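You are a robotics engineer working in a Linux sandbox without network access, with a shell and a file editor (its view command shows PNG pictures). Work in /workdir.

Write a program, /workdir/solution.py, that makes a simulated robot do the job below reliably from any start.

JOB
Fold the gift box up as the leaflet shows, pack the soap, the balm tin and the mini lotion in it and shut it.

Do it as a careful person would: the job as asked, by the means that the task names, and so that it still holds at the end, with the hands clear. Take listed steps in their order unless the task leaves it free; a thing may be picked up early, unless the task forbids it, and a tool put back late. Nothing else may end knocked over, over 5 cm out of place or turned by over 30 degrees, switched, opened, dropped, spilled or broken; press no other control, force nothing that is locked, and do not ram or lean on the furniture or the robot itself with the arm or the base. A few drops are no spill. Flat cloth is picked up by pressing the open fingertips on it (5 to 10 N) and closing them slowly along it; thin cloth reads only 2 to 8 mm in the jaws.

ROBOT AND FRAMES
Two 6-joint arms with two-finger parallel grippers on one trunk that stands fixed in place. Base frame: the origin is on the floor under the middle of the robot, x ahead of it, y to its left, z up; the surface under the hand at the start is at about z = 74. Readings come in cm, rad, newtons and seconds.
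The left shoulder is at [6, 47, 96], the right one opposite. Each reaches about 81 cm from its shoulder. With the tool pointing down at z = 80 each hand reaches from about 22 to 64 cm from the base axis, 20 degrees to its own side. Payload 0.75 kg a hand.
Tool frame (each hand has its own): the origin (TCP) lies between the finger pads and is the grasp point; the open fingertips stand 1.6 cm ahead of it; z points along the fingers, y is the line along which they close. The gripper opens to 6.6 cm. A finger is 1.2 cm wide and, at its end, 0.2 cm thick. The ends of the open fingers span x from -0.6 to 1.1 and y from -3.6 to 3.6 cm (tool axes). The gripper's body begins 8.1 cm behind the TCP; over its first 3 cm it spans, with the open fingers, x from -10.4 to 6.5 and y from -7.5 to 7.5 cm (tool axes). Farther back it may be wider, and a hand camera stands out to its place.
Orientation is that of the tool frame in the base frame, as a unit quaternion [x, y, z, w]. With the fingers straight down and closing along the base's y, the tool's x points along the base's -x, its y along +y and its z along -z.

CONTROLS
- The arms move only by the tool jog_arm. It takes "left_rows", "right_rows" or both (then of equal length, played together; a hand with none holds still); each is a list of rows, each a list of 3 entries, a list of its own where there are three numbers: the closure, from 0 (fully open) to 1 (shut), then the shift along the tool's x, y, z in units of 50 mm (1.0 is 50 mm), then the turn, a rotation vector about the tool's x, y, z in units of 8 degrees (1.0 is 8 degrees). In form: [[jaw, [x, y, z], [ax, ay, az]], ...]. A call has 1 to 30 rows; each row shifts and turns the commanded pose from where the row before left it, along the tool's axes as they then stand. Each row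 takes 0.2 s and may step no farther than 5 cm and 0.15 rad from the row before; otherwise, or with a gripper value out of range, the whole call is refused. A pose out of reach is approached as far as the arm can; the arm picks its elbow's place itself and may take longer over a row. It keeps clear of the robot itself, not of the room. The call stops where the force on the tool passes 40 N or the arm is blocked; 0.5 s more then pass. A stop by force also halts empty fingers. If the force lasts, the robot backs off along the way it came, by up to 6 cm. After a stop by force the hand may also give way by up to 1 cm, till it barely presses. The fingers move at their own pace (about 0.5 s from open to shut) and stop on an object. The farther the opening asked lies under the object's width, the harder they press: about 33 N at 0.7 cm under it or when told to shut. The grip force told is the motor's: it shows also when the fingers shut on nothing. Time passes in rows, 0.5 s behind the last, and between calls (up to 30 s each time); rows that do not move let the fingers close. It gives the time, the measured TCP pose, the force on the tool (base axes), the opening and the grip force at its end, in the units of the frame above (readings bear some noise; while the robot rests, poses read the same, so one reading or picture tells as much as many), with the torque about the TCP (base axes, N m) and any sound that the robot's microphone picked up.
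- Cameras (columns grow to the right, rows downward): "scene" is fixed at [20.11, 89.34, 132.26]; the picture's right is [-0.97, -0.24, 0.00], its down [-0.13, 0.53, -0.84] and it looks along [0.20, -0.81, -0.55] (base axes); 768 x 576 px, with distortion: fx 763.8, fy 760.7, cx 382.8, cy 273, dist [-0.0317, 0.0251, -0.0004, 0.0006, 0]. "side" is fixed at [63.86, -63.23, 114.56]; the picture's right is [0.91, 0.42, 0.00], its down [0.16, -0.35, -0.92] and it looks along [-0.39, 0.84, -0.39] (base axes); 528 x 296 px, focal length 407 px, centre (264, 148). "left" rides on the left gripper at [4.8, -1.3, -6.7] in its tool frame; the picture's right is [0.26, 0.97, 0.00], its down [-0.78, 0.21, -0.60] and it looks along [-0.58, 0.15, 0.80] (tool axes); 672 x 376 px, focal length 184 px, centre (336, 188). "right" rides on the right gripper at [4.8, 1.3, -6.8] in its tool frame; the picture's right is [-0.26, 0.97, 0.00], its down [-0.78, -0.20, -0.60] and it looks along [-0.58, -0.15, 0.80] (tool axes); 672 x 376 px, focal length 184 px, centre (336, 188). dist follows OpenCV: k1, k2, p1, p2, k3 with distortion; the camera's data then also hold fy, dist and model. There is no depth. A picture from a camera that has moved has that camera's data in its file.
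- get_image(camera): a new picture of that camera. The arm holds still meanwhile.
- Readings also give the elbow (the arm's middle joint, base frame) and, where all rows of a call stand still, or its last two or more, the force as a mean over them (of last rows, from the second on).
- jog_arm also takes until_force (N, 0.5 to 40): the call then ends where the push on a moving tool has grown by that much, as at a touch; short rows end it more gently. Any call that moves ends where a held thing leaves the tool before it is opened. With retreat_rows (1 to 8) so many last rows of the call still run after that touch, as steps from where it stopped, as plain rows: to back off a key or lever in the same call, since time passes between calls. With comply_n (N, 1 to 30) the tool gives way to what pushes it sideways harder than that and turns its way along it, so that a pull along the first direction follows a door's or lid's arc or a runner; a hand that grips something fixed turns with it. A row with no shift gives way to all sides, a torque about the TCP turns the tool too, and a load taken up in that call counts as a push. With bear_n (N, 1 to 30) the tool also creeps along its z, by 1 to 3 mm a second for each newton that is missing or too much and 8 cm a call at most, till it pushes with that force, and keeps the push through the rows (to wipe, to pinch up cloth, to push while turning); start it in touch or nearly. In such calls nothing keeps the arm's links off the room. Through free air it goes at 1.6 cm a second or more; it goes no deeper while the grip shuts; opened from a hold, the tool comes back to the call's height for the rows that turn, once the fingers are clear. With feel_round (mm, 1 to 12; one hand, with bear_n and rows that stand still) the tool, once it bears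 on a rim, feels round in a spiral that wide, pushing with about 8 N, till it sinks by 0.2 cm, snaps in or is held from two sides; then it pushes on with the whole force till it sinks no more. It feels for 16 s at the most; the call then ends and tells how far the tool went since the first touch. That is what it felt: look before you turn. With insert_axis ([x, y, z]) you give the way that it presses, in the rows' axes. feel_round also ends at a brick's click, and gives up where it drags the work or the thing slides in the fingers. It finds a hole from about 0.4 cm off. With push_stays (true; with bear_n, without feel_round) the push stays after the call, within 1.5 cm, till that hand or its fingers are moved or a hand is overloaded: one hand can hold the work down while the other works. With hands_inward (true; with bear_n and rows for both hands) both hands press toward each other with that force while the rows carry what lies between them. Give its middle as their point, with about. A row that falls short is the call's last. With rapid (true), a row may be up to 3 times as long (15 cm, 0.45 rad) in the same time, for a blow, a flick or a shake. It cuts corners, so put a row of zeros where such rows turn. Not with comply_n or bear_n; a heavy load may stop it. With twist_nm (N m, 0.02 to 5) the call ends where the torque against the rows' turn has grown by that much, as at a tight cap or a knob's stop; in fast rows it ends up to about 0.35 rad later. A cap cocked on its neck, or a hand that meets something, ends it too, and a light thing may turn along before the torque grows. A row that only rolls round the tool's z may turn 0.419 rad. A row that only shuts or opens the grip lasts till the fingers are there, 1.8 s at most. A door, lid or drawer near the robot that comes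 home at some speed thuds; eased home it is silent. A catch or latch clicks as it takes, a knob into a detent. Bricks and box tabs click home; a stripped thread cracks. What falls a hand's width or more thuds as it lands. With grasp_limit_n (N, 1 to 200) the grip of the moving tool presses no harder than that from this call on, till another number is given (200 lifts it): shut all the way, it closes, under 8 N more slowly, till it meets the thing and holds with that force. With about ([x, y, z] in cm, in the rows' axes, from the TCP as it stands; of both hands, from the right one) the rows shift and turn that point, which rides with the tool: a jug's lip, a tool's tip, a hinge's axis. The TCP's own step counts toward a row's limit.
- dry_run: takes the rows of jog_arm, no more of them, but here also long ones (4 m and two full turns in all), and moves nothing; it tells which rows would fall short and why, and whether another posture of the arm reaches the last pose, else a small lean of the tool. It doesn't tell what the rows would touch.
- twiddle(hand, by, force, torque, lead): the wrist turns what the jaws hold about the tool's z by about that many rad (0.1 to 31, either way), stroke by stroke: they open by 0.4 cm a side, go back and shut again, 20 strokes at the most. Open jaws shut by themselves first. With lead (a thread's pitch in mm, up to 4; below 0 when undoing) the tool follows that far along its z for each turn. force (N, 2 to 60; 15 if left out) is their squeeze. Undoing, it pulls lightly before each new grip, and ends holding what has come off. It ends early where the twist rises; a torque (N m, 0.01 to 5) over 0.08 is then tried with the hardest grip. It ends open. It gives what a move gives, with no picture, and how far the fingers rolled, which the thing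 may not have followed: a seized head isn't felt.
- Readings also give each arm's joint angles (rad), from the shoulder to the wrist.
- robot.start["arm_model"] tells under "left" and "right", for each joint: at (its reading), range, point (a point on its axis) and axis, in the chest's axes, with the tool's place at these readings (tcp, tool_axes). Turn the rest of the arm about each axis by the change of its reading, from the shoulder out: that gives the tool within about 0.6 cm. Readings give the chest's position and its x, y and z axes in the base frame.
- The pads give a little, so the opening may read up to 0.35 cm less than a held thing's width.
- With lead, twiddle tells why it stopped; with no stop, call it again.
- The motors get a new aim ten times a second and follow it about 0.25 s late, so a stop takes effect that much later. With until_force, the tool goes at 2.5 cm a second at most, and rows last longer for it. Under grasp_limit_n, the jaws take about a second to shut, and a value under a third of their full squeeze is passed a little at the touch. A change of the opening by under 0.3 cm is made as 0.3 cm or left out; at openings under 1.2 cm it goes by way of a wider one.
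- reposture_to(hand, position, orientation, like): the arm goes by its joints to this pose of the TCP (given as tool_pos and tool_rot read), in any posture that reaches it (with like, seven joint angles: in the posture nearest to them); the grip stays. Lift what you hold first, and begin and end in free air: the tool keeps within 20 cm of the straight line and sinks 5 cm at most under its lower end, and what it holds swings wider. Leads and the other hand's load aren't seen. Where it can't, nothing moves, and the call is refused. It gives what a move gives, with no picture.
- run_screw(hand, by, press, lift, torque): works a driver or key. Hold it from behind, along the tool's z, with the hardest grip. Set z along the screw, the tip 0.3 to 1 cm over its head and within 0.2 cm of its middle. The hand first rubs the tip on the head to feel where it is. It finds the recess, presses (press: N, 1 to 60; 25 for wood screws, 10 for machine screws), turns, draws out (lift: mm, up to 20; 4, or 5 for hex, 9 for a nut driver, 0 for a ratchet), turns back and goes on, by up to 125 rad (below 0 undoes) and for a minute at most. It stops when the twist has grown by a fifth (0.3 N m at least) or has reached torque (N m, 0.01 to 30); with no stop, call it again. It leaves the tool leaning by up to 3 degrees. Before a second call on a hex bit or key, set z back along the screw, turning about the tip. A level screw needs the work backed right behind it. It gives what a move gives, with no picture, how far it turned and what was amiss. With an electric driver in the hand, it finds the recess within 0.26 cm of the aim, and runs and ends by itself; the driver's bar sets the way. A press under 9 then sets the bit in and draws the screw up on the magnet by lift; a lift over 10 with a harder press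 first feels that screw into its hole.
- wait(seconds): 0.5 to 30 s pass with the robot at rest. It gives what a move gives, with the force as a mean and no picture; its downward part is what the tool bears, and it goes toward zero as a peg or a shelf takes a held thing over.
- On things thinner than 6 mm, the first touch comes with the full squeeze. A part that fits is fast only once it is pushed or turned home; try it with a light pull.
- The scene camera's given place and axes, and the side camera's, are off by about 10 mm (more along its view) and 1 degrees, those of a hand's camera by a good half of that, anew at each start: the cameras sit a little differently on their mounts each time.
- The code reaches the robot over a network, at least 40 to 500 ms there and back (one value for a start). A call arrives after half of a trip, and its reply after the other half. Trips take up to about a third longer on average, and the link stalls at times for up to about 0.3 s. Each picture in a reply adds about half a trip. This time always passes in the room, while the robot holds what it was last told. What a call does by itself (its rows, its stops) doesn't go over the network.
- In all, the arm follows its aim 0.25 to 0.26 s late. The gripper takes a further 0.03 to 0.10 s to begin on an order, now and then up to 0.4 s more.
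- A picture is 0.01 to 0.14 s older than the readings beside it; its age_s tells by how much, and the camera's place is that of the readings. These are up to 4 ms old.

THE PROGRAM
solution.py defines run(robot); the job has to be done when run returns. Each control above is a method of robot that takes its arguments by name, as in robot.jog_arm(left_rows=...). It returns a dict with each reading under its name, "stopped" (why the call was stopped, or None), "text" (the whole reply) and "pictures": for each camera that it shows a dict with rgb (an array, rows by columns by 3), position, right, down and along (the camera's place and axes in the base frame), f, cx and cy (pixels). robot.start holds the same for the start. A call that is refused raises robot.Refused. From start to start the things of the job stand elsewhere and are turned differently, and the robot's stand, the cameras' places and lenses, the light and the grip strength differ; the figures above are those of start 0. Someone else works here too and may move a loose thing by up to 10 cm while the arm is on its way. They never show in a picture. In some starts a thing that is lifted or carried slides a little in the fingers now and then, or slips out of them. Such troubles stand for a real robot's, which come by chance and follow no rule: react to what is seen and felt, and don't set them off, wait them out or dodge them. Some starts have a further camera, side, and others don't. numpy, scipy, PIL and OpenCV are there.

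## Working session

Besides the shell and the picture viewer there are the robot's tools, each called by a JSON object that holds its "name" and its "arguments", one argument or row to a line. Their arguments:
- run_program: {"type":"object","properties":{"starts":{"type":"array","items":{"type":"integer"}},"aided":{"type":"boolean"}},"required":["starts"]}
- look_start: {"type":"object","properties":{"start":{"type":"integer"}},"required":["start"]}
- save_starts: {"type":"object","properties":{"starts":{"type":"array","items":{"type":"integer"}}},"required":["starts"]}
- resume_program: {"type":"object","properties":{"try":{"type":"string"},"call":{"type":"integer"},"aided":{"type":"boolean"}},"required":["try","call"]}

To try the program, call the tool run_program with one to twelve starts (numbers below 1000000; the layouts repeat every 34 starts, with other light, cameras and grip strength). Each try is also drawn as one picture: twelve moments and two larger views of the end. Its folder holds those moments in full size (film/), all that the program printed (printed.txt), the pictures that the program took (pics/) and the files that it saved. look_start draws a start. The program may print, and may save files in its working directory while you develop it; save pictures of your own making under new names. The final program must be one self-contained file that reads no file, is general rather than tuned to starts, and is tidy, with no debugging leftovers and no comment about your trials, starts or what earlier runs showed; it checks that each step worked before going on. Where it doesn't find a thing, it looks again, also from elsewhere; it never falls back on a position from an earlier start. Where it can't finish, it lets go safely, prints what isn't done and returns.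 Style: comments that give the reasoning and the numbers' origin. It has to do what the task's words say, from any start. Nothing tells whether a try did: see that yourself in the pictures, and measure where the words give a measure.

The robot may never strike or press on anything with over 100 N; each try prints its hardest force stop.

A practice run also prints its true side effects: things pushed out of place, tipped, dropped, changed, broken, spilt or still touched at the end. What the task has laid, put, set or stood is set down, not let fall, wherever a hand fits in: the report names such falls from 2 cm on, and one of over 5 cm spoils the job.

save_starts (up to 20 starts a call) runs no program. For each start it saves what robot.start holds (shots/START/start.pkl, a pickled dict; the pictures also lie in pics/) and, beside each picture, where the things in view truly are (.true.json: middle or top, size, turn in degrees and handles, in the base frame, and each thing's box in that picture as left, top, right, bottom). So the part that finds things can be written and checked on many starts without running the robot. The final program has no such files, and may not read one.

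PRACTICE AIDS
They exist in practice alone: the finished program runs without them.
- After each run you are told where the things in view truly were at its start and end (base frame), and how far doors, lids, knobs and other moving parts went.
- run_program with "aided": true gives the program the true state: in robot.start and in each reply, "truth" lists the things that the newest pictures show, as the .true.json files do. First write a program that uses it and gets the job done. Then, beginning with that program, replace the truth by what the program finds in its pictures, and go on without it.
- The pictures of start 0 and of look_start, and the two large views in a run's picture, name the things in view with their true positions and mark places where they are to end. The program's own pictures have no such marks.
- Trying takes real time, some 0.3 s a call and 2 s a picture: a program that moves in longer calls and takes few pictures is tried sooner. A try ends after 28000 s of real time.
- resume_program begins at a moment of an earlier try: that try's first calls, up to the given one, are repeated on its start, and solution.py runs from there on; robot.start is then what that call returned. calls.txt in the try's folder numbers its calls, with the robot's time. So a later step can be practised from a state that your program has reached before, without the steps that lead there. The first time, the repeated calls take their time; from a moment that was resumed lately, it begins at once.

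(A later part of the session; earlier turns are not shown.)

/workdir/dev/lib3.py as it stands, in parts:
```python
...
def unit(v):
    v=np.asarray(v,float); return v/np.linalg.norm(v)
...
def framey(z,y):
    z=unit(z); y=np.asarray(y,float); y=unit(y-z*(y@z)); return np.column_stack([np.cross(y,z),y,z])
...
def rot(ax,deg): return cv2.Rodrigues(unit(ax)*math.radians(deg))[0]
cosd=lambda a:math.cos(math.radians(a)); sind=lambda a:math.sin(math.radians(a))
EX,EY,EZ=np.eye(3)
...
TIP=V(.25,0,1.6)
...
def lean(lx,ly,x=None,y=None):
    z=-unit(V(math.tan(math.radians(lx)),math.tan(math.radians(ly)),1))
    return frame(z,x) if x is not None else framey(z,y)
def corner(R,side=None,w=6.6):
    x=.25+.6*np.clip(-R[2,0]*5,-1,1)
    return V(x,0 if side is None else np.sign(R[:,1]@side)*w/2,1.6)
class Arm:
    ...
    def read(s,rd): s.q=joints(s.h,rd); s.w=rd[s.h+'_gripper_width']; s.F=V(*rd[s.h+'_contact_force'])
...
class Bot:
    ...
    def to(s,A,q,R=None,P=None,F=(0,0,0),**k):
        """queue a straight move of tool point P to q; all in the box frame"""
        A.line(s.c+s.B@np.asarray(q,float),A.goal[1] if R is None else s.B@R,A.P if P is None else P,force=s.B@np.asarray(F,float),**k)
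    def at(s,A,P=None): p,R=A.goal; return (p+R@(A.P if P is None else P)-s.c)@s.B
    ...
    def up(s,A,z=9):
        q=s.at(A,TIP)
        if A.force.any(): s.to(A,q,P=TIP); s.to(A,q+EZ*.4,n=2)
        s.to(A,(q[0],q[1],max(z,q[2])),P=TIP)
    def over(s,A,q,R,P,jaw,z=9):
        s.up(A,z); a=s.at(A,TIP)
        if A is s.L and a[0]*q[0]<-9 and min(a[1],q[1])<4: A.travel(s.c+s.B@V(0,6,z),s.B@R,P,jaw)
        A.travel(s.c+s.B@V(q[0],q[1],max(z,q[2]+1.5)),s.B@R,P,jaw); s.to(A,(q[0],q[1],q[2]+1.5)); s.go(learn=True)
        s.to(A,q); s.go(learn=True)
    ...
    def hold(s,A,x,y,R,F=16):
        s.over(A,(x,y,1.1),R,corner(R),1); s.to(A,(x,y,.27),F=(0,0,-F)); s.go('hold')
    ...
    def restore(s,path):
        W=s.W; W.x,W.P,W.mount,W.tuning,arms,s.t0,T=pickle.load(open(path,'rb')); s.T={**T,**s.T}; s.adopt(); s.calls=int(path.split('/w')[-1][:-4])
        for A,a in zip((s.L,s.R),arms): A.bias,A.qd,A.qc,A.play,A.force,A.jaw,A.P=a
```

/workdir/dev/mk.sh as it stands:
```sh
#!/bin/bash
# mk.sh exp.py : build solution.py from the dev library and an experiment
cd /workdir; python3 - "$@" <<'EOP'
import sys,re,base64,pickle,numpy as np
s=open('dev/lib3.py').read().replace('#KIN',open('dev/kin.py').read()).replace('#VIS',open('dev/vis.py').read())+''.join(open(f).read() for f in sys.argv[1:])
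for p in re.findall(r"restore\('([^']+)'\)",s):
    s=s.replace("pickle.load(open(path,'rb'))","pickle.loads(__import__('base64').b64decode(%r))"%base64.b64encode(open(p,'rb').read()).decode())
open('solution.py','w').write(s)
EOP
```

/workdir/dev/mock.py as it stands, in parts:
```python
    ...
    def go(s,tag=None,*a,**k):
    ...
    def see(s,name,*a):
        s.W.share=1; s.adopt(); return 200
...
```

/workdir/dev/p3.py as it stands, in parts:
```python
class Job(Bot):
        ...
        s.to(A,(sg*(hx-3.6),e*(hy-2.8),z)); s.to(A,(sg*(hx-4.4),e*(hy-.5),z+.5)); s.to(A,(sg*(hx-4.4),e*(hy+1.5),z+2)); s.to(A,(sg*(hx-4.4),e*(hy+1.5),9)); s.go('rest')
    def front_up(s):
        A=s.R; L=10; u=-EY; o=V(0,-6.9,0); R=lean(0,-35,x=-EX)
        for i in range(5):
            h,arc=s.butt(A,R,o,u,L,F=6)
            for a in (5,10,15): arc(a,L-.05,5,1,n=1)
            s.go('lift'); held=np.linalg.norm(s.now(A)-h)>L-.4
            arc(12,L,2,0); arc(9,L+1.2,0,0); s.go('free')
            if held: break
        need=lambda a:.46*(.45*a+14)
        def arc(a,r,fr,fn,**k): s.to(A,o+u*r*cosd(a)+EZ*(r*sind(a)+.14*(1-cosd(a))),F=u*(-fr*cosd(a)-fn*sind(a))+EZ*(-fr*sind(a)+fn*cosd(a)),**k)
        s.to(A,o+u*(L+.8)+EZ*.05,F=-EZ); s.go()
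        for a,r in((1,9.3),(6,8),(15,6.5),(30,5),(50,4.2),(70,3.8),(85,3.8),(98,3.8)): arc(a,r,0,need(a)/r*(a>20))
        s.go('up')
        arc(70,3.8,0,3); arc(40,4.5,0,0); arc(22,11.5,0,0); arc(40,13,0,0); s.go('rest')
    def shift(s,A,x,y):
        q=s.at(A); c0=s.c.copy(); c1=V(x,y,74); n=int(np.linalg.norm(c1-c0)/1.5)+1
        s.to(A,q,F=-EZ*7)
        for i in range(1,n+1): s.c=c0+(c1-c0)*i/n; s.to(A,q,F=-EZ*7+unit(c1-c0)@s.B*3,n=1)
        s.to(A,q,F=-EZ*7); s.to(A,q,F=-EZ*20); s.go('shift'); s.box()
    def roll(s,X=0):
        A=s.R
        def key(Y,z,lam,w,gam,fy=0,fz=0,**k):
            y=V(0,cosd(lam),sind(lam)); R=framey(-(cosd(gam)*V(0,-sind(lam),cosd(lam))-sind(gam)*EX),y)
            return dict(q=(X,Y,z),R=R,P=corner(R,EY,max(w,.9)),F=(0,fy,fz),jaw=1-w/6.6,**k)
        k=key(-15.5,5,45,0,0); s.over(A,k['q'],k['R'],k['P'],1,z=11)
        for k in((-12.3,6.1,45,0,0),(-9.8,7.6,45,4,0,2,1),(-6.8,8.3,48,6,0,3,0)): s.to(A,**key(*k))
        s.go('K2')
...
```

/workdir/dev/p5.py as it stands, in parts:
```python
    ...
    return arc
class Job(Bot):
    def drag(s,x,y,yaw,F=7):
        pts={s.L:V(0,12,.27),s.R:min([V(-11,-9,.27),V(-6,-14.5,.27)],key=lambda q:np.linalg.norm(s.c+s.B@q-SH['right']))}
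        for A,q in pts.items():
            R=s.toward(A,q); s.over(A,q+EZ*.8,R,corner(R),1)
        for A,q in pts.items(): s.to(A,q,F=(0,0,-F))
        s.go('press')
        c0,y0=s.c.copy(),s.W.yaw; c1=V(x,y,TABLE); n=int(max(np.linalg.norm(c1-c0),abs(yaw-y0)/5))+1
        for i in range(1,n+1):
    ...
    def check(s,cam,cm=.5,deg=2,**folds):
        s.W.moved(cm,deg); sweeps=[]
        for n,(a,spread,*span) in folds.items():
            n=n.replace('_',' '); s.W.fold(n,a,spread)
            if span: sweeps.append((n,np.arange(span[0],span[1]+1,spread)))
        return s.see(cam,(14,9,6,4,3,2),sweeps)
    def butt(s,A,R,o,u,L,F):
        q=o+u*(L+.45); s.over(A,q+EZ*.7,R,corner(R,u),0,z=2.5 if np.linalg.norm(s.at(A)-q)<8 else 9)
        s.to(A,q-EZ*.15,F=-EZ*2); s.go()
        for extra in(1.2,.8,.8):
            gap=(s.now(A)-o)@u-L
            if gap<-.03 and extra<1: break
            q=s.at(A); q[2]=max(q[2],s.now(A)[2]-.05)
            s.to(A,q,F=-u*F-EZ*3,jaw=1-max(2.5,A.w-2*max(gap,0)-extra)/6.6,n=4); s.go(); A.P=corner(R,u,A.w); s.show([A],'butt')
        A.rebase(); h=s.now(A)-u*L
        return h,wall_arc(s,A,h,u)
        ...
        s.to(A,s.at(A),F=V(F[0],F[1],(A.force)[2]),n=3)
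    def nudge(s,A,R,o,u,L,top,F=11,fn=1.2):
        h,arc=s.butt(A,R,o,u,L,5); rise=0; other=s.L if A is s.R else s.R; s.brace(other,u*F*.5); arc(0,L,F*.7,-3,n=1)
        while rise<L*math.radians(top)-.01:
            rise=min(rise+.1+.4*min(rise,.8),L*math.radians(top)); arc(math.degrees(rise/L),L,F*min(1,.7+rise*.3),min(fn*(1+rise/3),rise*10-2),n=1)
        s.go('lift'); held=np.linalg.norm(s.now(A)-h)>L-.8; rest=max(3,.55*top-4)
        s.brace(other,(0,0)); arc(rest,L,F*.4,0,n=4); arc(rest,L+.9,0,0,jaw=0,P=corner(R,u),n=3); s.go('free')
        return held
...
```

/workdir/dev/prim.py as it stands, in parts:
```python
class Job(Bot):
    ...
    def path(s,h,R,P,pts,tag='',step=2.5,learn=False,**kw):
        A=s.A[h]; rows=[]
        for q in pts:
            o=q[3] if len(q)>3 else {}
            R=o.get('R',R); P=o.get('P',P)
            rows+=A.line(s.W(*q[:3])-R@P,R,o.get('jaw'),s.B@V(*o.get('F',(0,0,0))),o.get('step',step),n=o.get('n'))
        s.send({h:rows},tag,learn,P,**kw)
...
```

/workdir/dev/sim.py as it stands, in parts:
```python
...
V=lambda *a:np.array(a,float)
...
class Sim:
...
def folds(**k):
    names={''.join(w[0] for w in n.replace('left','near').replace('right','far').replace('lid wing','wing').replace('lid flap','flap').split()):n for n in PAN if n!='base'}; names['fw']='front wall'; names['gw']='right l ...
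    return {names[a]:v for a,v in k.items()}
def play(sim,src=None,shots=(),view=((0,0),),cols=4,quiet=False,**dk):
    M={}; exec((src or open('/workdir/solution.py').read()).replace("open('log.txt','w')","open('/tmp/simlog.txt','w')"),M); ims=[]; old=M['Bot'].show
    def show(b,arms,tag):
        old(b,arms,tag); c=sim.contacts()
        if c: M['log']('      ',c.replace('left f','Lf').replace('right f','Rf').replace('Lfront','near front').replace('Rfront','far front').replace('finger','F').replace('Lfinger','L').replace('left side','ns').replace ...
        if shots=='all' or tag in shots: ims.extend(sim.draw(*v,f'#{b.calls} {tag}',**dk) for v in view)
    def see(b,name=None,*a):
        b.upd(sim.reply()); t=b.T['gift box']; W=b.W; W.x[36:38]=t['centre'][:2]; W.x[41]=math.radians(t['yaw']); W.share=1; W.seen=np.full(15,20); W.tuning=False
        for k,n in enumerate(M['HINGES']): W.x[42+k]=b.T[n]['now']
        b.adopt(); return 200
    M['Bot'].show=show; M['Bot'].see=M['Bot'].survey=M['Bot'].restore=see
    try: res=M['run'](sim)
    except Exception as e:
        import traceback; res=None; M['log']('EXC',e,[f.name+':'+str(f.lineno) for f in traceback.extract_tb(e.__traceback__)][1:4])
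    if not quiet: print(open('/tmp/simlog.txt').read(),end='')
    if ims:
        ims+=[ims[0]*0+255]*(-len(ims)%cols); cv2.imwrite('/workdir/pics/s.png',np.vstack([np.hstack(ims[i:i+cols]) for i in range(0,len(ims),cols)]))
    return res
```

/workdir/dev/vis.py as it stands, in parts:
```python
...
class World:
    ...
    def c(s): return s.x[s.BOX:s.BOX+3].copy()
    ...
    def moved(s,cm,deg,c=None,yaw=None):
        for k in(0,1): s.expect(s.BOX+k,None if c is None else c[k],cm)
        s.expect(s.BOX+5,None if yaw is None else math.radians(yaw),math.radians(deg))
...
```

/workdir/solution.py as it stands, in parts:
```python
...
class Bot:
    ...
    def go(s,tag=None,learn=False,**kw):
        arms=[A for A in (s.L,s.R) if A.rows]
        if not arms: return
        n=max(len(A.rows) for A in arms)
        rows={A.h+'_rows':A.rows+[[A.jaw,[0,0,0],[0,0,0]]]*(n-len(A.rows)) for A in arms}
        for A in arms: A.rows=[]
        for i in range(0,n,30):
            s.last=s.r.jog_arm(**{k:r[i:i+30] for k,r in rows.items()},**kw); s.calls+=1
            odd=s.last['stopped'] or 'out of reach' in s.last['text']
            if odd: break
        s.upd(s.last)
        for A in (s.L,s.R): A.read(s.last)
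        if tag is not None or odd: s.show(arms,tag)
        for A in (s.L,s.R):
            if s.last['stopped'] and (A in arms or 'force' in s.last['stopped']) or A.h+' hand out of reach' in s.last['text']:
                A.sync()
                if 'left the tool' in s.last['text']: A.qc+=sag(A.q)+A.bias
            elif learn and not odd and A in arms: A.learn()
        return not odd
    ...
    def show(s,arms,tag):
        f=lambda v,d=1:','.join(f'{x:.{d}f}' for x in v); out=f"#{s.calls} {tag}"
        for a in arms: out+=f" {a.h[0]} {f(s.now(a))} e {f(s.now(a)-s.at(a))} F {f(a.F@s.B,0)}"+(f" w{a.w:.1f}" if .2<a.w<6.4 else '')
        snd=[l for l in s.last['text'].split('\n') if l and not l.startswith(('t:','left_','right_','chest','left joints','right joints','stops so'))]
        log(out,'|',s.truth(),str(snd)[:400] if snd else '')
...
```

View /workdir/runs/031_start33/film.png

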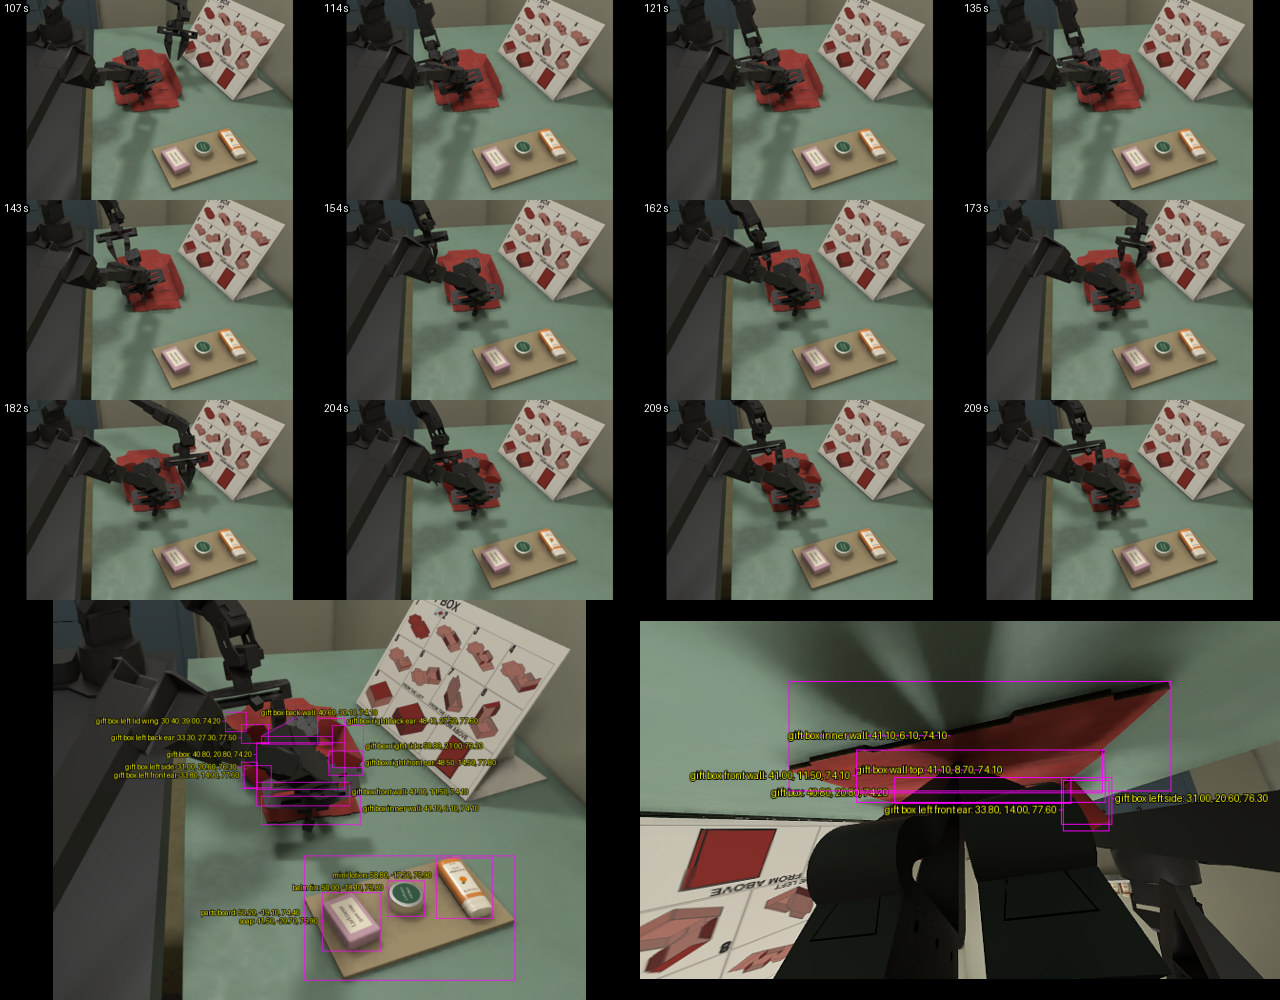

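```bash
cd /workdir
cat > dev/p6.py <<'E'
def wall_arc(b,A,o,u):
    """moves on a circle about the hinge through o: angle, radius, push toward the hinge, push round it"""
    def arc(a,r,fr,fn,**k): b.to(A,o+u*r*cosd(a)+EZ*(r*sind(a)+.14*(1-cosd(a))),F=u*(-fr*cosd(a)-fn*sind(a))+EZ*(-fr*sind(a)+fn*cosd(a)),**k)
    return arc
E
python3 - <<'E'
s=open('/workdir/dev/p5.py').read()
s=s[s.index('class Job'):]
s=s.replace("def butt(s,A,R,o,u,L,F):","def butt(s,A,R,o,u,L,F,w=6.6):").replace("corner(R,u),0,z=2.5 if","corner(R,u,w),1-w/6.6,z=2.5 if").replace("max(2.5,A.w","max(1.5,A.w")
s=s.replace("top,F=11,fn=1.2):","top,F=11,fn=1.2,w=6.6):").replace("s.butt(A,R,o,u,L,5)","s.butt(A,R,o,u,L,5,w)").replace("jaw=0,P=corner(R,u),n=3)","jaw=1-w/6.6,P=corner(R,u,w),n=3)")
s+='''    def front_up(s):
        A=s.R; u=-EY; R=lean(-5,-35,x=-EX)
        s.hold(s.L,0,-12,lean(0,42,x=-EY),20); s.check('left')
        s.nudge(A,R,V(0,-12.4,0),u,4.5,26,w=4.2)
        s.hold(s.L,0,0,lean(0,35,x=-EY),20)
        P=corner(R,EY,.4); s.to(A,(0,-17.9,1),P=P,jaw=1,n=4); s.to(A,(0,-17.6,0)); s.go(); s.to(A,(0,-16.3,0),F=EY*2)
        for y,z in((-15.9,.8),(-15.2,1.8),(-14,3.2),(-12.4,4.5),(-10.5,5.5),(-8.5,6.2)): s.to(A,(0,y,z),F=EY*2)
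        s.go('up')
        for y,z in((-11,5.5),(-14.5,4),(-17.5,4),(-18,9)): s.to(A,(0,y,z))
        s.go('rest')
    def shift(s,A,x,y):
        q=s.at(A); c0=s.c.copy(); c1=V(x,y,74); n=int(np.linalg.norm(c1-c0)/1.5)+1
        s.to(A,q,F=-EZ*7)
        for i in range(1,n+1): s.c=c0+(c1-c0)*i/n; s.to(A,q,F=-EZ*7+unit(c1-c0)@s.B*3,n=1)
        s.to(A,q,F=-EZ*7); s.to(A,q,F=-EZ*20); s.go('shift'); s.W.moved(2,8,c1); s.see('left',(30,20,12,8,5,3,2))
    def roll(s,X=0):
        A=s.R
        def key(Y,z,lam,w,gam,fy=0,fz=0,**k):
            y=V(0,cosd(lam),sind(lam)); R=framey(-(cosd(gam)*V(0,-sind(lam),cosd(lam))-sind(gam)*EX),y)
            return dict(q=(X,Y,z),R=R,P=corner(R,EY,max(w,.9)),F=(0,fy,fz),jaw=1-w/6.6,**k)
        k=key(-15.5,4,45,0,0); s.over(A,k['q'],k['R'],k['P'],1,z=11)
        for k in((-12.3,6.1,45,0,0),(-9.8,7.6,45,4,0,2,1),(-6.8,8.3,48,6,0,3,0)): s.to(A,**key(*k))
        s.go('K2')
        for i,k in enumerate(((-4.4,7.6,48,5.6,0,3,-3),(-3.3,5.7,40,5,5,1,-6),(-3.9,3.4,22,3.4,18,1,-6),(-5.2,2.3,8,1.9,28,0,-3),(-6.1,2,0,0,30,0,0))):
            s.to(A,**key(*k,n=4)); s.go(f'K{i+3}')
'''
open('/workdir/dev/p6.py','a').write(s)
E
cat > dev/e20.py <<'E'
def run(robot):
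    b=Job(robot); L,R=b.L,b.R; b.restore('runs/031_start33/w126.pkl')
    b.up(R,5); b.to(R,(0,-19,5)); b.go()
    b.front_up(); b.shift(L,39,12.5); b.roll()
E
dev/mk.sh dev/p6.py dev/e20.py; python3 dev/mock.py 33; rm -f w*.pkl
cat > /tmp/t1.py <<'E'
import sys; sys.path.insert(0,'/workdir/dev')
from sim import *
play(Sim((40.8,20.8,1),folds(fs=(60,122),ns=(62,126),ffe=(90,173),nfe=(90,173),fbe=(90,173),nbe=(90,173)),mu=(.5,.35)),shots=('lift','up','K2','K3','K4','K5','K6','K7'),view=((0,0),),at=(0,-7,6),scale=16)
E
python3 /tmp/t1.py
```

```text
33 129 hold {'ltab': 1.5}
33 131 None {'gg': 1.7} 0/1 [ -0. -14.   3.]
33 132 None {'gg': 1.3} 0/1 [ -0. -14.   2.]
33 133 None {'gg': 1.5} 0/4 [ -0. -14.   2.]
33 134 lift {'ltab': 1.5, 'gg': 1.8} 0/9 [ -0. -15.   2.]
33 135 free {'ltab': 1.5, 'gg': 1.9} 6/7 [ -0. -14.   4.]
33 136 None {'ltab': 1.5, 'gg': 0.9} 6/17 [ -0. -14.   4.]
33 149 K6 {'gg': 0.4} 3/4 [-2.  0. 13.]
33 150 K7 {'gg': 0.2} 0/4 [-2.  0. 13.]
#4 hold l 0.0,-11.6,0.3 e 0.0,0.4,-0.0 F -6,8,40 | 0.0,0.0,-0.1 fbe=87 ffe=87 fs=57 nbe=87 nfe=87 ns=60 
       front wall/LF-1:20 front wall/LF1:18
#8 butt r -0.8,-15.9,0.6 e -0.8,0.6,-0.1 F 3,2,-6 w2.2 | 0.2,0.3,-0.8 fbe=86 ffe=86 fs=57 nbe=86 nfe=86 ns=59 
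       front wall/LF-1:20 front wall/LF1:15 wall top/LF-1:6 wall top/LF1:7
#9 lift l 0.2,-11.7,0.3 e 0.2,0.3,-0.0 F -6,12,37 r -2.8,-13.6,2.9 e -2.1,1.9,0.4 F -0,-2,-7 w2.2 | 0.2,0.1,-0.8 fbe=86 ffe=86 fs=57 nbe=86 nfe=86 ns=59 
       wall top/LF-1:17 wall top/LF1:15
#10 free l 0.2,-11.8,0.3 e 0.2,0.2,-0.0 F -5,5,36 r -0.8,-16.7,1.5 e 0.0,0.0,0.0 F 12,15,-8 w4.2 | 0.2,0.1,-0.9 fbe=86 ffe=86 fs=57 nbe=86 nfe=86 ns=59 
       wall top/LF-1:17 wall top/LF1:16
#13 hold l -0.4,0.3,0.3 e -0.4,0.3,-0.0 F -16,9,38 | 0.2,0.2,-1.2 fbe=86 ffe=86 fs=57 nbe=86 nfe=86 ns=59 
       base/LF-1:15 base/LF1:11
#15 up r -0.4,-8.1,6.4 e -0.4,0.4,0.2 F -23,-32,4 | 0.6,0.7,0.8 fbe=86 ffe=86 fs=57 iw=6 nbe=86 nfe=86 ns=59 wt=3 
       base/LF-1:18 base/LF1:13
#16 rest r 0.0,-18.0,9.0 e 0.0,0.0,-0.0 F 12,14,-6 | 0.6,0.7,0.8 fbe=86 ffe=86 fs=57 iw=4 nbe=86 nfe=86 ns=59 
       base/LF-1:17 base/LF1:12
#17 shift l 0.1,0.3,0.3 e 0.1,0.3,-0.0 F -12,12,31 | 1.6,1.5,-0.1 fbe=85 ffe=85 fs=57 iw=4 nbe=85 nfe=85 ns=59 
       base/LF-1:12 base/LF1:11
#20 K2 r -0.6,-6.3,8.5 e -0.6,0.5,0.2 F -11,-13,8 w6.0 | 0.0,-0.0,0.0 fbe=85 ffe=85 fs=57 iw=3 nbe=85 nfe=85 ns=59 
       base/LF-1:13 base/LF1:11
#21 K3 r -0.8,-4.1,7.1 e -0.8,0.3,-0.5 F -14,-16,7 w5.6 | 0.0,-0.0,0.0 fbe=85 ffe=85 fs=57 iw=3 nbe=85 nfe=85 ns=59 
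       base/LF-1:13 base/LF1:11
#22 K4 r -0.7,-3.7,4.2 e -0.7,-0.4,-1.5 F -13,-18,7 w5.0 | 0.0,-0.0,0.0 fbe=85 ffe=85 fs=57 iw=3 nbe=85 nfe=85 ns=59 
       base/LF-1:13 base/LF1:12
#23 K5 r -0.6,-4.4,1.9 e -0.6,-0.5,-1.5 F -14,-24,6 w3.4 | 0.0,-0.0,0.0 fbe=85 ffe=85 fs=57 iw=3 nbe=85 nfe=85 ns=59 
       base/LF-1:13 base/LF1:12
#24 K6 r 1.2,-6.2,2.8 e 1.2,-1.0,0.5 F -23,-51,16 w1.9 | 0.4,0.5,0.0 fbe=85 ffe=85 fs=57 iw=3 nbe=85 nfe=85 ns=59 
       base/LF-1:23 base/LF1:13 left cam/right rail:23
#25 K7 r 2.1,-7.3,3.9 e 2.1,-1.2,1.9 F -37,-80,17 | 1.1,1.1,0.1 fbe=85 ffe=85 fs=57 iw=3 nbe=85 nfe=85 ns=59 
       base/LF-1:25 base/LF1:15 left cam/right rail:29
```

View /workdir/pics/s.png

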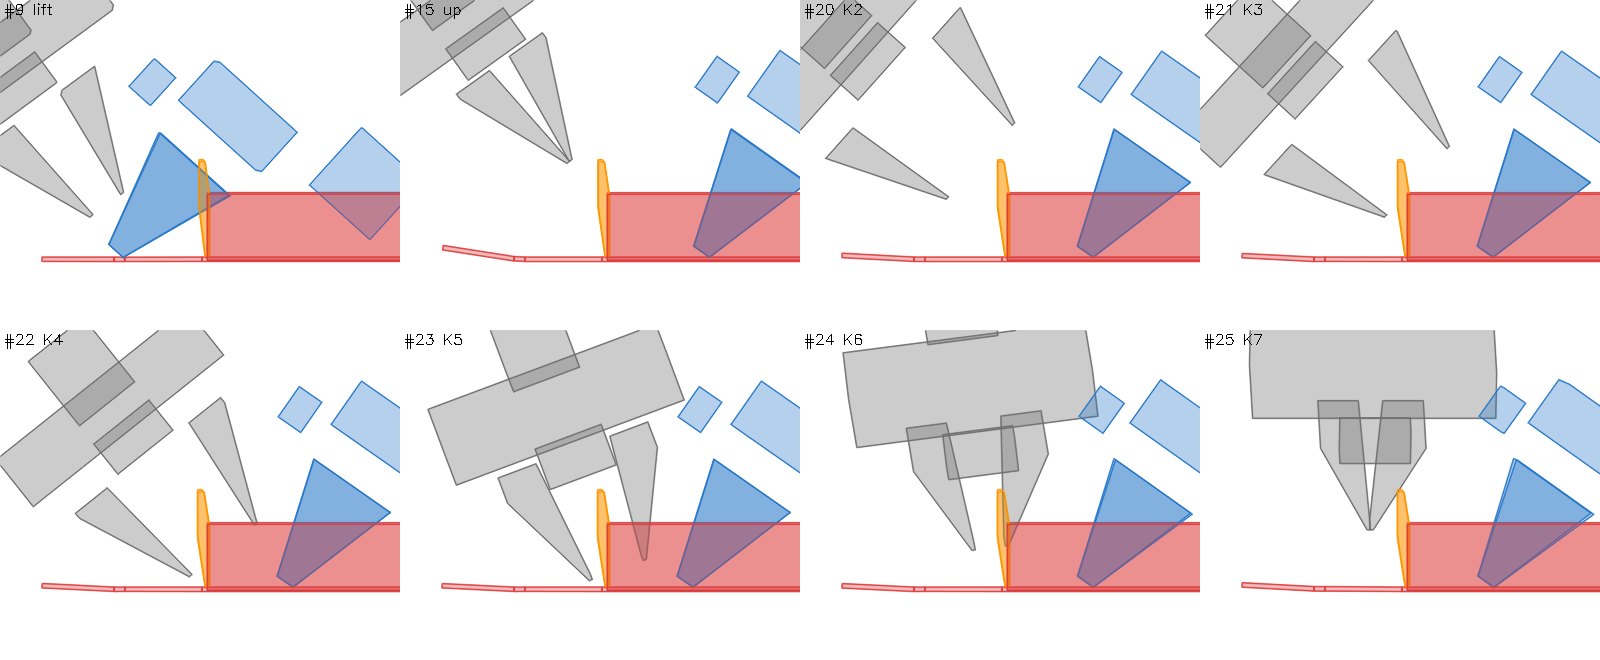

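```bash
cd /workdir; cat > /tmp/t2.py <<'E'
import sys; sys.path.insert(0,'/workdir/dev')
from sim import *
src=open('/workdir/solution.py').read().replace("if tag is not None or odd:","if 1:").replace("; b.shift(L,39,12.5); b.roll()","").replace("""out+=f" {a.h[0]} ""","""out+=f" q {f(np.degrees(a.q),0)} b {f(np.degrees(a.bias))} {a.h[0]} """)
play(Sim((40.8,20.8,1),folds(fs=(60,122),ns=(62,126),ffe=(90,173),nfe=(90,173),fbe=(90,173),nbe=(90,173)),mu=(.5,.35)),src)
E
python3 /tmp/t2.py | cut -c1-170 | head -20
```

```text
#1 None q 54,70,19,-0,90,54 b 0.0,0.0,0.0,0.0,0.0,0.0 r -0.0,-19.0,5.0 e -0.0,-0.0,0.0 F -100,-133,-8 | -0.0,-0.0,0.0 fbe=88 ffe=88 fs=59 nbe=88 nfe=88 ns=61 
#2 None q -35,36,102,-74,36,-65 b 0.0,0.0,0.0,0.0,0.0,0.0 l 0.6,-13.0,4.7 e 0.6,-1.0,2.1 F -12,9,24 | -0.0,-0.0,0.0 fbe=87 ffe=87 fs=58 nbe=87 nfe=87 ns=60 
       left cam/right rail:10
#3 None q -34,41,102,-74,34,-62 b 0.2,1.6,0.9,1.1,-0.9,0.4 l -0.0,-11.6,0.3 e -0.0,0.4,-0.8 F -3,3,17 | 0.0,-0.0,0.0 fbe=87 ffe=87 fs=58 nbe=87 nfe=87 ns=60 
       front wall/LF-1:4 front wall/LF1:5
#4 hold q -34,41,102,-76,35,-60 b -0.0,0.8,0.9,0.5,-0.4,0.0 l 0.0,-11.6,0.3 e 0.0,0.4,-0.0 F -6,8,40 | 0.0,0.0,-0.1 fbe=87 ffe=87 fs=57 nbe=87 nfe=87 ns=60 
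       front wall/LF-1:20 front wall/LF1:18
#5 None q 49,51,71,36,34,24 b 0.0,0.0,0.0,0.0,0.0,0.0 r -0.2,-17.5,1.4 e -0.2,-0.2,-0.8 F 7,9,1 w4.2 | 0.1,0.1,-0.3 fbe=87 ffe=87 fs=57 nbe=87 nfe=87 ns=60 
       front wall/LF-1:25 front wall/LF1:20
#6 None q 49,51,71,37,32,22 b -0.0,-0.8,0.0,0.0,-0.0,-0.0 r 0.1,-17.2,1.5 e 0.1,0.2,0.8 F -13,-13,8 w4.2 | 0.1,0.2,-0.4 fbe=87 ffe=87 fs=57 nbe=87 nfe=87 ns=59 
       front wall/LF-1:25 front wall/LF1:20
#7 None q 49,52,71,38,32,21 b 0.0,0.0,-0.0,0.0,-0.0,-0.0 r 0.1,-17.3,0.1 e 0.1,0.1,0.3 F -14,-15,13 w4.2 | 0.1,0.2,-0.6 fbe=87 ffe=87 fs=57 nbe=87 nfe=87 ns=59 
       table/RF-1:5 front wall/LF-1:25 front wall/LF1:20
#8 None q 50,53,71,38,32,22 b 0.0,0.0,-0.0,0.0,-0.0,-0.0 r -0.8,-16.8,-0.0 e -0.8,0.6,-0.1 F 3,2,-6 w2.2 | 0.2,0.3,-0.8 fbe=86 ffe=86 fs=57 nbe=86 nfe=86 ns=59 
       front wall/LF-1:20 front wall/LF1:15 wall top/LF-1:6 wall top/LF1:7
#8 butt q 50,53,71,38,32,22 b 0.0,0.0,-0.0,0.0,-0.0,-0.0 r -0.8,-15.9,0.6 e -0.8,0.6,-0.1 F 3,2,-6 w2.2 | 0.2,0.3,-0.8 fbe=86 ffe=86 fs=57 nbe=86 nfe=86 ns=59 
       front wall/LF-1:20 front wall/LF1:15 wall top/LF-1:6 wall top/LF1:7
#9 lift q -34,41,102,-77,34,-60 b -0.0,0.8,0.9,0.5,-0.4,0.0 l 0.2,-11.7,0.3 e 0.2,0.3,-0.0 F -6,12,37 q 53,51,69,37,33,25 b 0.0,0.0,-0.0,0.0,-0.0,-0.0 r -2.8,-13.6,2.9 e 
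       wall top/LF-1:17 wall top/LF1:15
#10 free q -34,41,102,-77,34,-60 b -0.0,0.8,0.9,0.5,-0.4,0.0 l 0.2,-11.8,0.3 e 0.2,0.2,-0.0 F -5,5,36 q 50,51,71,37,33,23 b 0.0,0.0,-0.0,0.0,-0.0,-0.0 r -0.8,-16.7,1.5 e 
```

```bash
cd /workdir; python3 - <<'E'
s=open('/workdir/dev/p6.py').read()
s=s.replace("R=lean(-5,-35,x=-EX)\n        s.hold(s.L,0,-12,lean(0,42,x=-EY),20)","R=lean(-28,-11,y=EY)\n        s.hold(s.L,.5,-12,lean(20,38,x=-EY),20)")
s=s.replace("s.hold(s.L,0,0,lean(0,35,x=-EY),20)\n        P=corner(R,EY,.4); s.to(A,(0,-17.9,1),P=P,jaw=1,n=4);","R=lean(-10,-35,y=EY); P=corner(R,EY,.4); s.to(A,(0,-18,1),R,P,jaw=1,n=4); s.go()\n        s.hold(s.L,1,2.5,lean(15,38,x=-EY),20)\n       ")
open('/workdir/dev/p6.py','w').write(s)
E
sed -i 's/b.up(R,5); b.to(R,(0,-19,5)); b.go()/b.over(R,(0,-19,5),lean(-28,-25,y=EY),TIP,1,z=5)/' dev/e20.py
dev/mk.sh dev/p6.py dev/e20.py; python3 dev/mock.py 33; rm -f w*.pkl; python3 /tmp/t1.py | sed 's/fbe=[0-9]* //; s/nbe=[0-9]* //'
```

```text
33 131 None {'gg': 0.7} 5/6 [-3. -9. 13.]
33 132 None {'gg': 0.4} 0/1 [  1. -13.   2.]
33 133 None {'gg': 0.1} 0/1 [  1. -13.   2.]
33 134 None {'gg': 0.3} 0/4 [  1. -13.   1.]
33 135 lift {'gg': 0.2} 3/9 [-2. -9. 12.]
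33 136 free {'gg': 0.4} 6/7 [  1. -13.   2.]
33 137 None {'gg': 1.5} 0/4 [  0. -14.   2.]
#5 hold l 0.4,-11.9,0.3 e -0.1,0.1,0.0 F -18,12,33 | 0.8,-0.1,1.7 ffe=84 fs=59 nfe=87 ns=60 
       left rail/far front ear:2 far front ear/LF-1:5 wall top/LF-1:20
#9 butt r 0.1,-16.8,0.0 e 0.2,-0.4,-0.1 F 0,-5,2 w2.2 | 0.1,0.1,0.1 ffe=82 fs=59 nfe=86 ns=59 
       table/RF-1:2 far front ear/LF-1:1 wall top/LF-1:21 inner wall/RF-1:8
#10 lift l -0.6,-11.9,0.3 e 0.0,0.0,0.1 F -13,15,30 r 0.1,-16.5,1.8 e -0.0,-0.1,-0.3 F 0,-12,-5 w2.2 | 0.1,0.1,0.1 ffe=81 fs=59 iw=19 nfe=86 ns=59 wt=3 
       wall top/LF-1:21 inner wall/RF-1:10
#11 free l -0.6,-11.9,0.3 e 0.0,-0.0,0.0 F -13,9,29 r -0.1,-17.5,1.0 e -0.2,0.2,-0.0 F 4,7,-7 w4.2 | 0.1,0.1,0.1 ffe=81 fs=59 iw=3 nfe=86 ns=59 
       far front ear/LF-1:1 wall top/LF-1:21
#15 hold l 0.9,2.7,0.3 e -0.1,0.2,0.0 F -16,6,33 | 0.2,0.1,0.0 ffe=82 fs=58 nfe=86 ns=59 
       base/LF-1:23 right back ear/LF-1:1
#17 up r -0.5,-8.1,6.4 e -0.5,0.4,0.2 F -24,-31,4 | 0.7,0.7,1.3 ffe=83 fs=58 iw=9 nfe=86 ns=59 wt=6 
       base/LF-1:26 right back ear/LF-1:1
#18 rest r 0.0,-18.0,9.0 e 0.0,0.0,0.0 F 13,13,-6 | 0.7,0.7,1.3 ffe=83 fs=58 iw=8 nfe=86 ns=59 wt=4 
       base/LF-1:26
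#19 shift l 1.3,2.9,0.3 e 0.3,0.4,0.0 F -9,10,31 | 0.9,0.9,-0.7 ffe=84 fs=58 iw=7 nfe=85 ns=59 wt=3 
       base/LF-1:25
#22 K2 r -0.6,-6.3,8.5 e -0.6,0.5,0.2 F -12,-12,8 w6.0 | 0.0,-0.0,0.0 ffe=84 fs=57 iw=6 nfe=85 ns=59 wt=3 
       base/LF-1:24
#23 K3 r -0.8,-4.1,7.1 e -0.8,0.3,-0.5 F -14,-16,7 w5.6 | 0.0,-0.0,0.0 ffe=84 fs=57 iw=6 nfe=85 ns=59 wt=3 
       base/LF-1:24
#24 K4 r -0.7,-3.7,4.2 e -0.7,-0.4,-1.5 F -13,-17,7 w5.0 | 0.0,-0.0,0.0 ffe=84 fs=57 iw=6 nfe=85 ns=59 
       base/LF-1:24
#25 K5 r -0.6,-4.3,2.0 e -0.6,-0.4,-1.4 F -13,-22,6 w3.4 | 0.0,-0.0,0.0 ffe=84 fs=57 iw=6 nfe=85 ns=59 
       base/LF-1:24
#26 K6 r -0.2,-5.5,1.6 e -0.2,-0.3,-0.7 F -14,-28,6 w1.9 | 0.0,-0.0,0.0 ffe=84 fs=57 iw=6 nfe=85 ns=59 
       base/LF-1:24
#27 K7 r -0.0,-6.1,2.0 e -0.0,0.0,-0.0 F -19,-39,6 | 0.0,-0.0,0.0 ffe=84 fs=57 iw=6 nfe=85 ns=59 
       base/LF-1:23
```

View /workdir/pics/s.png

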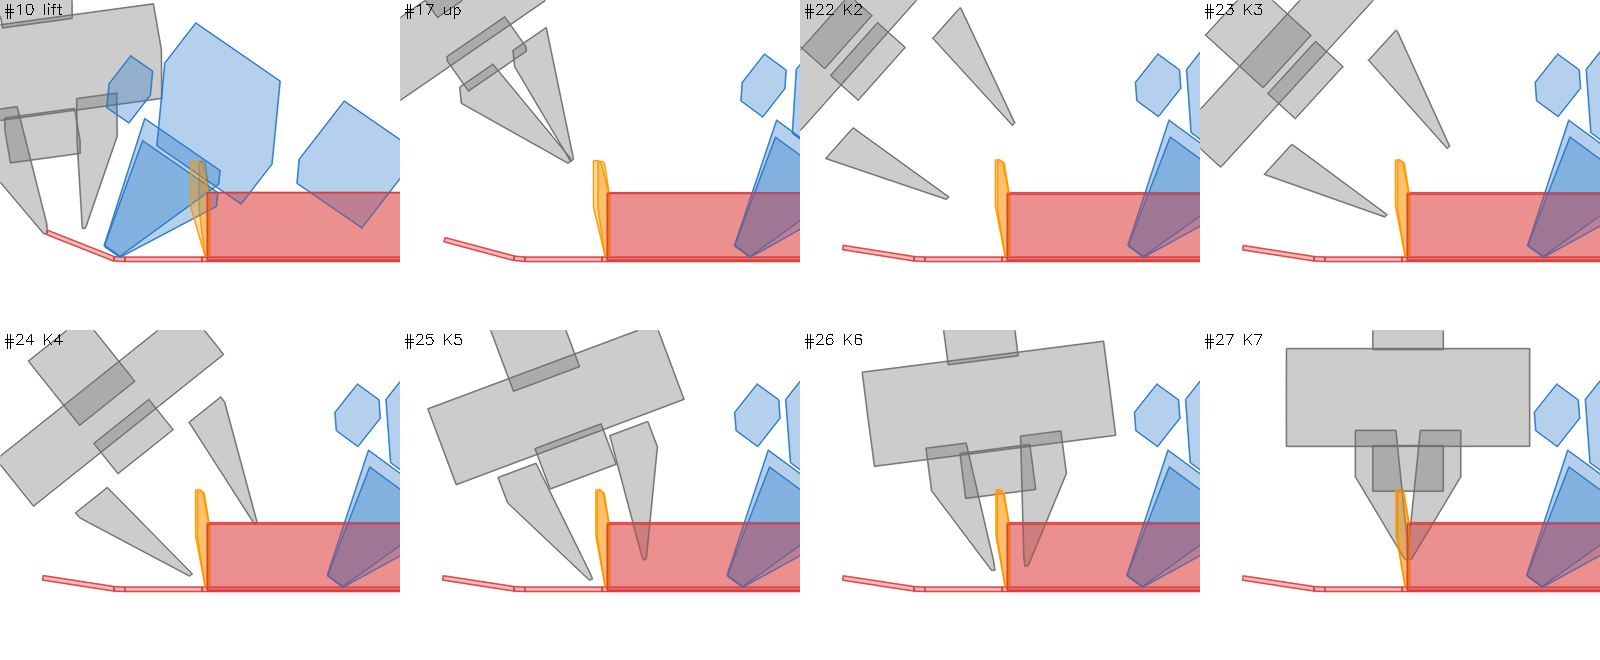

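```bash
cd /workdir; python3 - <<'E'
s=open('/workdir/dev/p6.py').read()
s=s[:s.index('    def front_up')]+'''    def tilt_front(s,top=52):
        A=s.L; R=lean(0,24,x=-EY); o=V(0,-6.9,.135); q=V(-8.65,3.5,2)
        s.over(A,q-EX*.9,R,TIP,0); s.to(A,q,jaw=.8,n=4); s.to(A,q,jaw=1,n=3); s.go('grip')
        def swing(a): Q=rot(EX,a); s.to(A,o+Q@(q-o),Q@R,n=1)
        for a in np.linspace(0,top,10)[1:]: swing(a)
        s.go('tilt')
        for a in np.linspace(top,0,10)[1:]: swing(a)
        s.go('down'); s.to(A,q-EX*.9,jaw=0,n=4); s.up(A); s.go('free')
    def front_up(s):
        A=s.R; R=lean(-5,-42,x=-EY); P=corner(R)
        for y,z in((-15.5,2.5),(-17.5,4),(-19,3.5),(-18,2)): s.to(A,(0,y,z),R,P)
        s.go('behind')
        s.hold(s.L,0,2.5,lean(5,38,x=-EY),20)
        for y,z in((-15,2.2),(-12.5,3),(-10.5,3.5),(-8.6,3.6)): s.to(A,(0,y,z),F=EY*2)
        s.go('up')
        for y,z in((-11,3.5),(-14,4),(-16,5)): s.to(A,(0,y,z))
        s.go('rest')
'''+s[s.index('    def shift'):s.index('    def roll')]+'''    def roll(s,X=0):
        A=s.R
        def key(low,high,gam,fy=0,fz=0,**k):
            d=V(0,*high)-V(0,*low); w=np.linalg.norm(d); y=d/w; R=framey(-(cosd(gam)*V(0,-y[2],y[1])-sind(gam)*EX),y)
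            return dict(q=(X,*high),R=R,P=corner(R,EY,w),F=(0,fy,fz),jaw=1-w/6.6,**k)
        k=key((-16,3.5),(-12.6,7.4),10); s.over(A,k['q'],k['R'],k['P'],k['jaw'],z=7)
        for i,k in enumerate((((-10.4,3.4),(-7.2,7.6),5,2,0),((-7.6,3.4),(-4.2,7.2),5,3,-2),((-7.15,3.4),(-3.2,6.3),10,2,-4),((-7.15,3.2),(-2.8,4.9),20,0,-6),((-7.15,2.2),(-3.2,3.1),28,0,-5),((-7.15,1.5),(-4.5,1.8),30,0,-3),((-7.1,1.4),(-6.1,1.45),30,0,0))):
            s.to(A,**key(*k,n=4)); s.go(f'K{i+1}')
        s.to(A,s.at(A),jaw=1,n=3); s.go('K8')
'''
open('/workdir/dev/p6.py','w').write(s)
E
cat > dev/e20.py <<'E'
def run(robot):
    b=Job(robot); L,R=b.L,b.R; b.restore('runs/031_start33/w126.pkl')
    if not R.force.any(): b.hold(R,0,-14,lean(-5,-42,x=-EY),22)
    b.tilt_front(); b.front_up(); b.shift(L,39,12.5); b.roll()
E
dev/mk.sh dev/p6.py dev/e20.py; python3 dev/mock.py 33; rm -f w*.pkl
sed -i "s/shots=([^)]*)/shots=('tilt','behind','up','rest','K1','K2','K3','K4','K5','K6','K7','K8')/" /tmp/t1.py
python3 /tmp/t1.py | sed 's/fbe=[0-9]* //; s/nbe=[0-9]* //'
```

```text
33 147 K7 {'gg': 2.0} 3/4 [-2.  0. 12.]
33 148 K8 {'gg': 2.0} 0/3 [-2.  0. 12.]
#3 hold r -0.1,-14.1,0.3 e -0.1,-0.1,-0.0 F -14,-18,34 | 0.0,0.0,0.0 ffe=88 fs=58 nfe=88 ns=60 
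       inner wall/RF-1:5 inner wall/RF1:20
#6 grip l -8.8,3.4,2.0 e -0.2,-0.1,-0.0 F -10,4,9 w0.2 | -0.1,0.1,0.3 ffe=87 fs=57 nfe=87 ns=87 
       ns/LF-1:31 ns/LF1:30 inner wall/RF-1:3 inner wall/RF1:19
#7 tilt l -8.8,-1.6,9.5 e -0.2,0.4,0.1 F -12,19,6 w0.2 | -0.0,-2.3,0.5 T49 bw=-3 ffe=86 fs=57 fw=43 nfe=86 ns=88 wt=5 
       ns/LF-1:33 ns/LF1:36 inner wall/RF-1:4 inner wall/RF1:19
#8 down l -8.9,3.3,2.0 e -0.3,-0.2,-0.0 F -0,-2,14 w0.2 | -0.1,0.1,0.6 ffe=86 fs=57 nfe=86 ns=86 
       ns/LF-1:36 ns/LF1:38 inner wall/RF-1:3 inner wall/RF1:19
#9 free l -9.6,3.5,9.0 e -0.0,0.0,-0.0 F 2,-0,-13 | -0.1,0.1,0.6 T1 ffe=86 fs=57 nfe=86 ns=61 
       inner wall/RF-1:3 inner wall/RF1:19
#10 behind r 0.0,-18.0,2.0 e 0.0,-0.0,0.0 F -11,-12,9 | -0.3,-1.1,-0.5 ffe=86 fs=57 fw=11 nfe=86 ns=61 
#13 hold l -0.1,2.7,0.3 e -0.1,0.2,0.0 F -11,5,34 | -0.3,-1.1,-0.5 ffe=86 fs=57 fw=12 nfe=86 ns=60 
       base/LF-1:22
#14 up r -0.4,-8.2,3.8 e -0.4,0.4,0.2 F -19,-26,6 | -0.3,-1.1,-0.5 ffe=86 fs=57 fw=12 nfe=86 ns=60 
       base/LF-1:24
#15 rest r 0.0,-16.0,5.0 e 0.0,0.0,-0.0 F 14,16,-5 | -0.3,-1.1,-0.5 ffe=86 fs=57 fw=13 nfe=86 ns=60 
       base/LF-1:21
#16 shift l 0.1,2.8,0.3 e 0.1,0.3,0.0 F -11,10,32 | -0.2,-0.8,-1.3 ffe=86 fs=57 fw=14 nfe=86 ns=59 
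       base/LF-1:24
#19 K1 r -0.3,-6.9,7.8 e -0.3,0.3,0.2 F -12,-12,7 w5.3 | 0.0,-0.0,0.0 ffe=85 fs=57 fw=15 nfe=85 ns=59 
       base/LF-1:23
#20 K2 r -0.6,-3.9,7.0 e -0.6,0.3,-0.2 F -11,-15,6 w5.1 | 0.0,-0.0,0.0 ffe=85 fs=57 fw=15 nfe=85 ns=59 
       base/LF-1:23
#21 K3 r -0.6,-3.2,5.5 e -0.6,-0.0,-0.8 F -11,-18,5 w4.9 | 0.0,-0.0,0.0 ffe=85 fs=57 fw=15 nfe=85 ns=59 
       base/LF-1:21
#22 K4 r -0.4,-3.5,3.4 e -0.4,-0.7,-1.5 F -10,-20,6 w4.7 | 0.0,-0.0,0.0 ffe=85 fs=57 fw=15 nfe=85 ns=59 
       base/LF-1:23
#23 K5 r -0.3,-3.7,1.9 e -0.3,-0.5,-1.2 F -9,-22,6 w4.1 | 0.0,-0.0,0.0 ffe=85 fs=57 fw=15 nfe=85 ns=59 
       base/LF-1:23
#24 K6 r -0.2,-4.8,1.2 e -0.2,-0.3,-0.6 F -10,-25,6 w2.7 | 0.0,-0.0,0.0 ffe=85 fs=57 fw=15 nfe=85 ns=59 
       base/LF-1:21
#25 K7 r 0.0,-6.1,1.5 e 0.0,0.0,0.0 F -11,-26,6 w1.0 | 0.0,-0.0,0.0 ffe=85 fs=57 fw=15 nfe=85 ns=59 
       base/LF-1:21
#26 K8 r 0.0,-6.1,1.5 e 0.0,0.0,0.0 F -11,-25,6 | 0.0,-0.0,0.0 ffe=85 fs=57 fw=15 nfe=85 ns=59 
       base/LF-1:21
```

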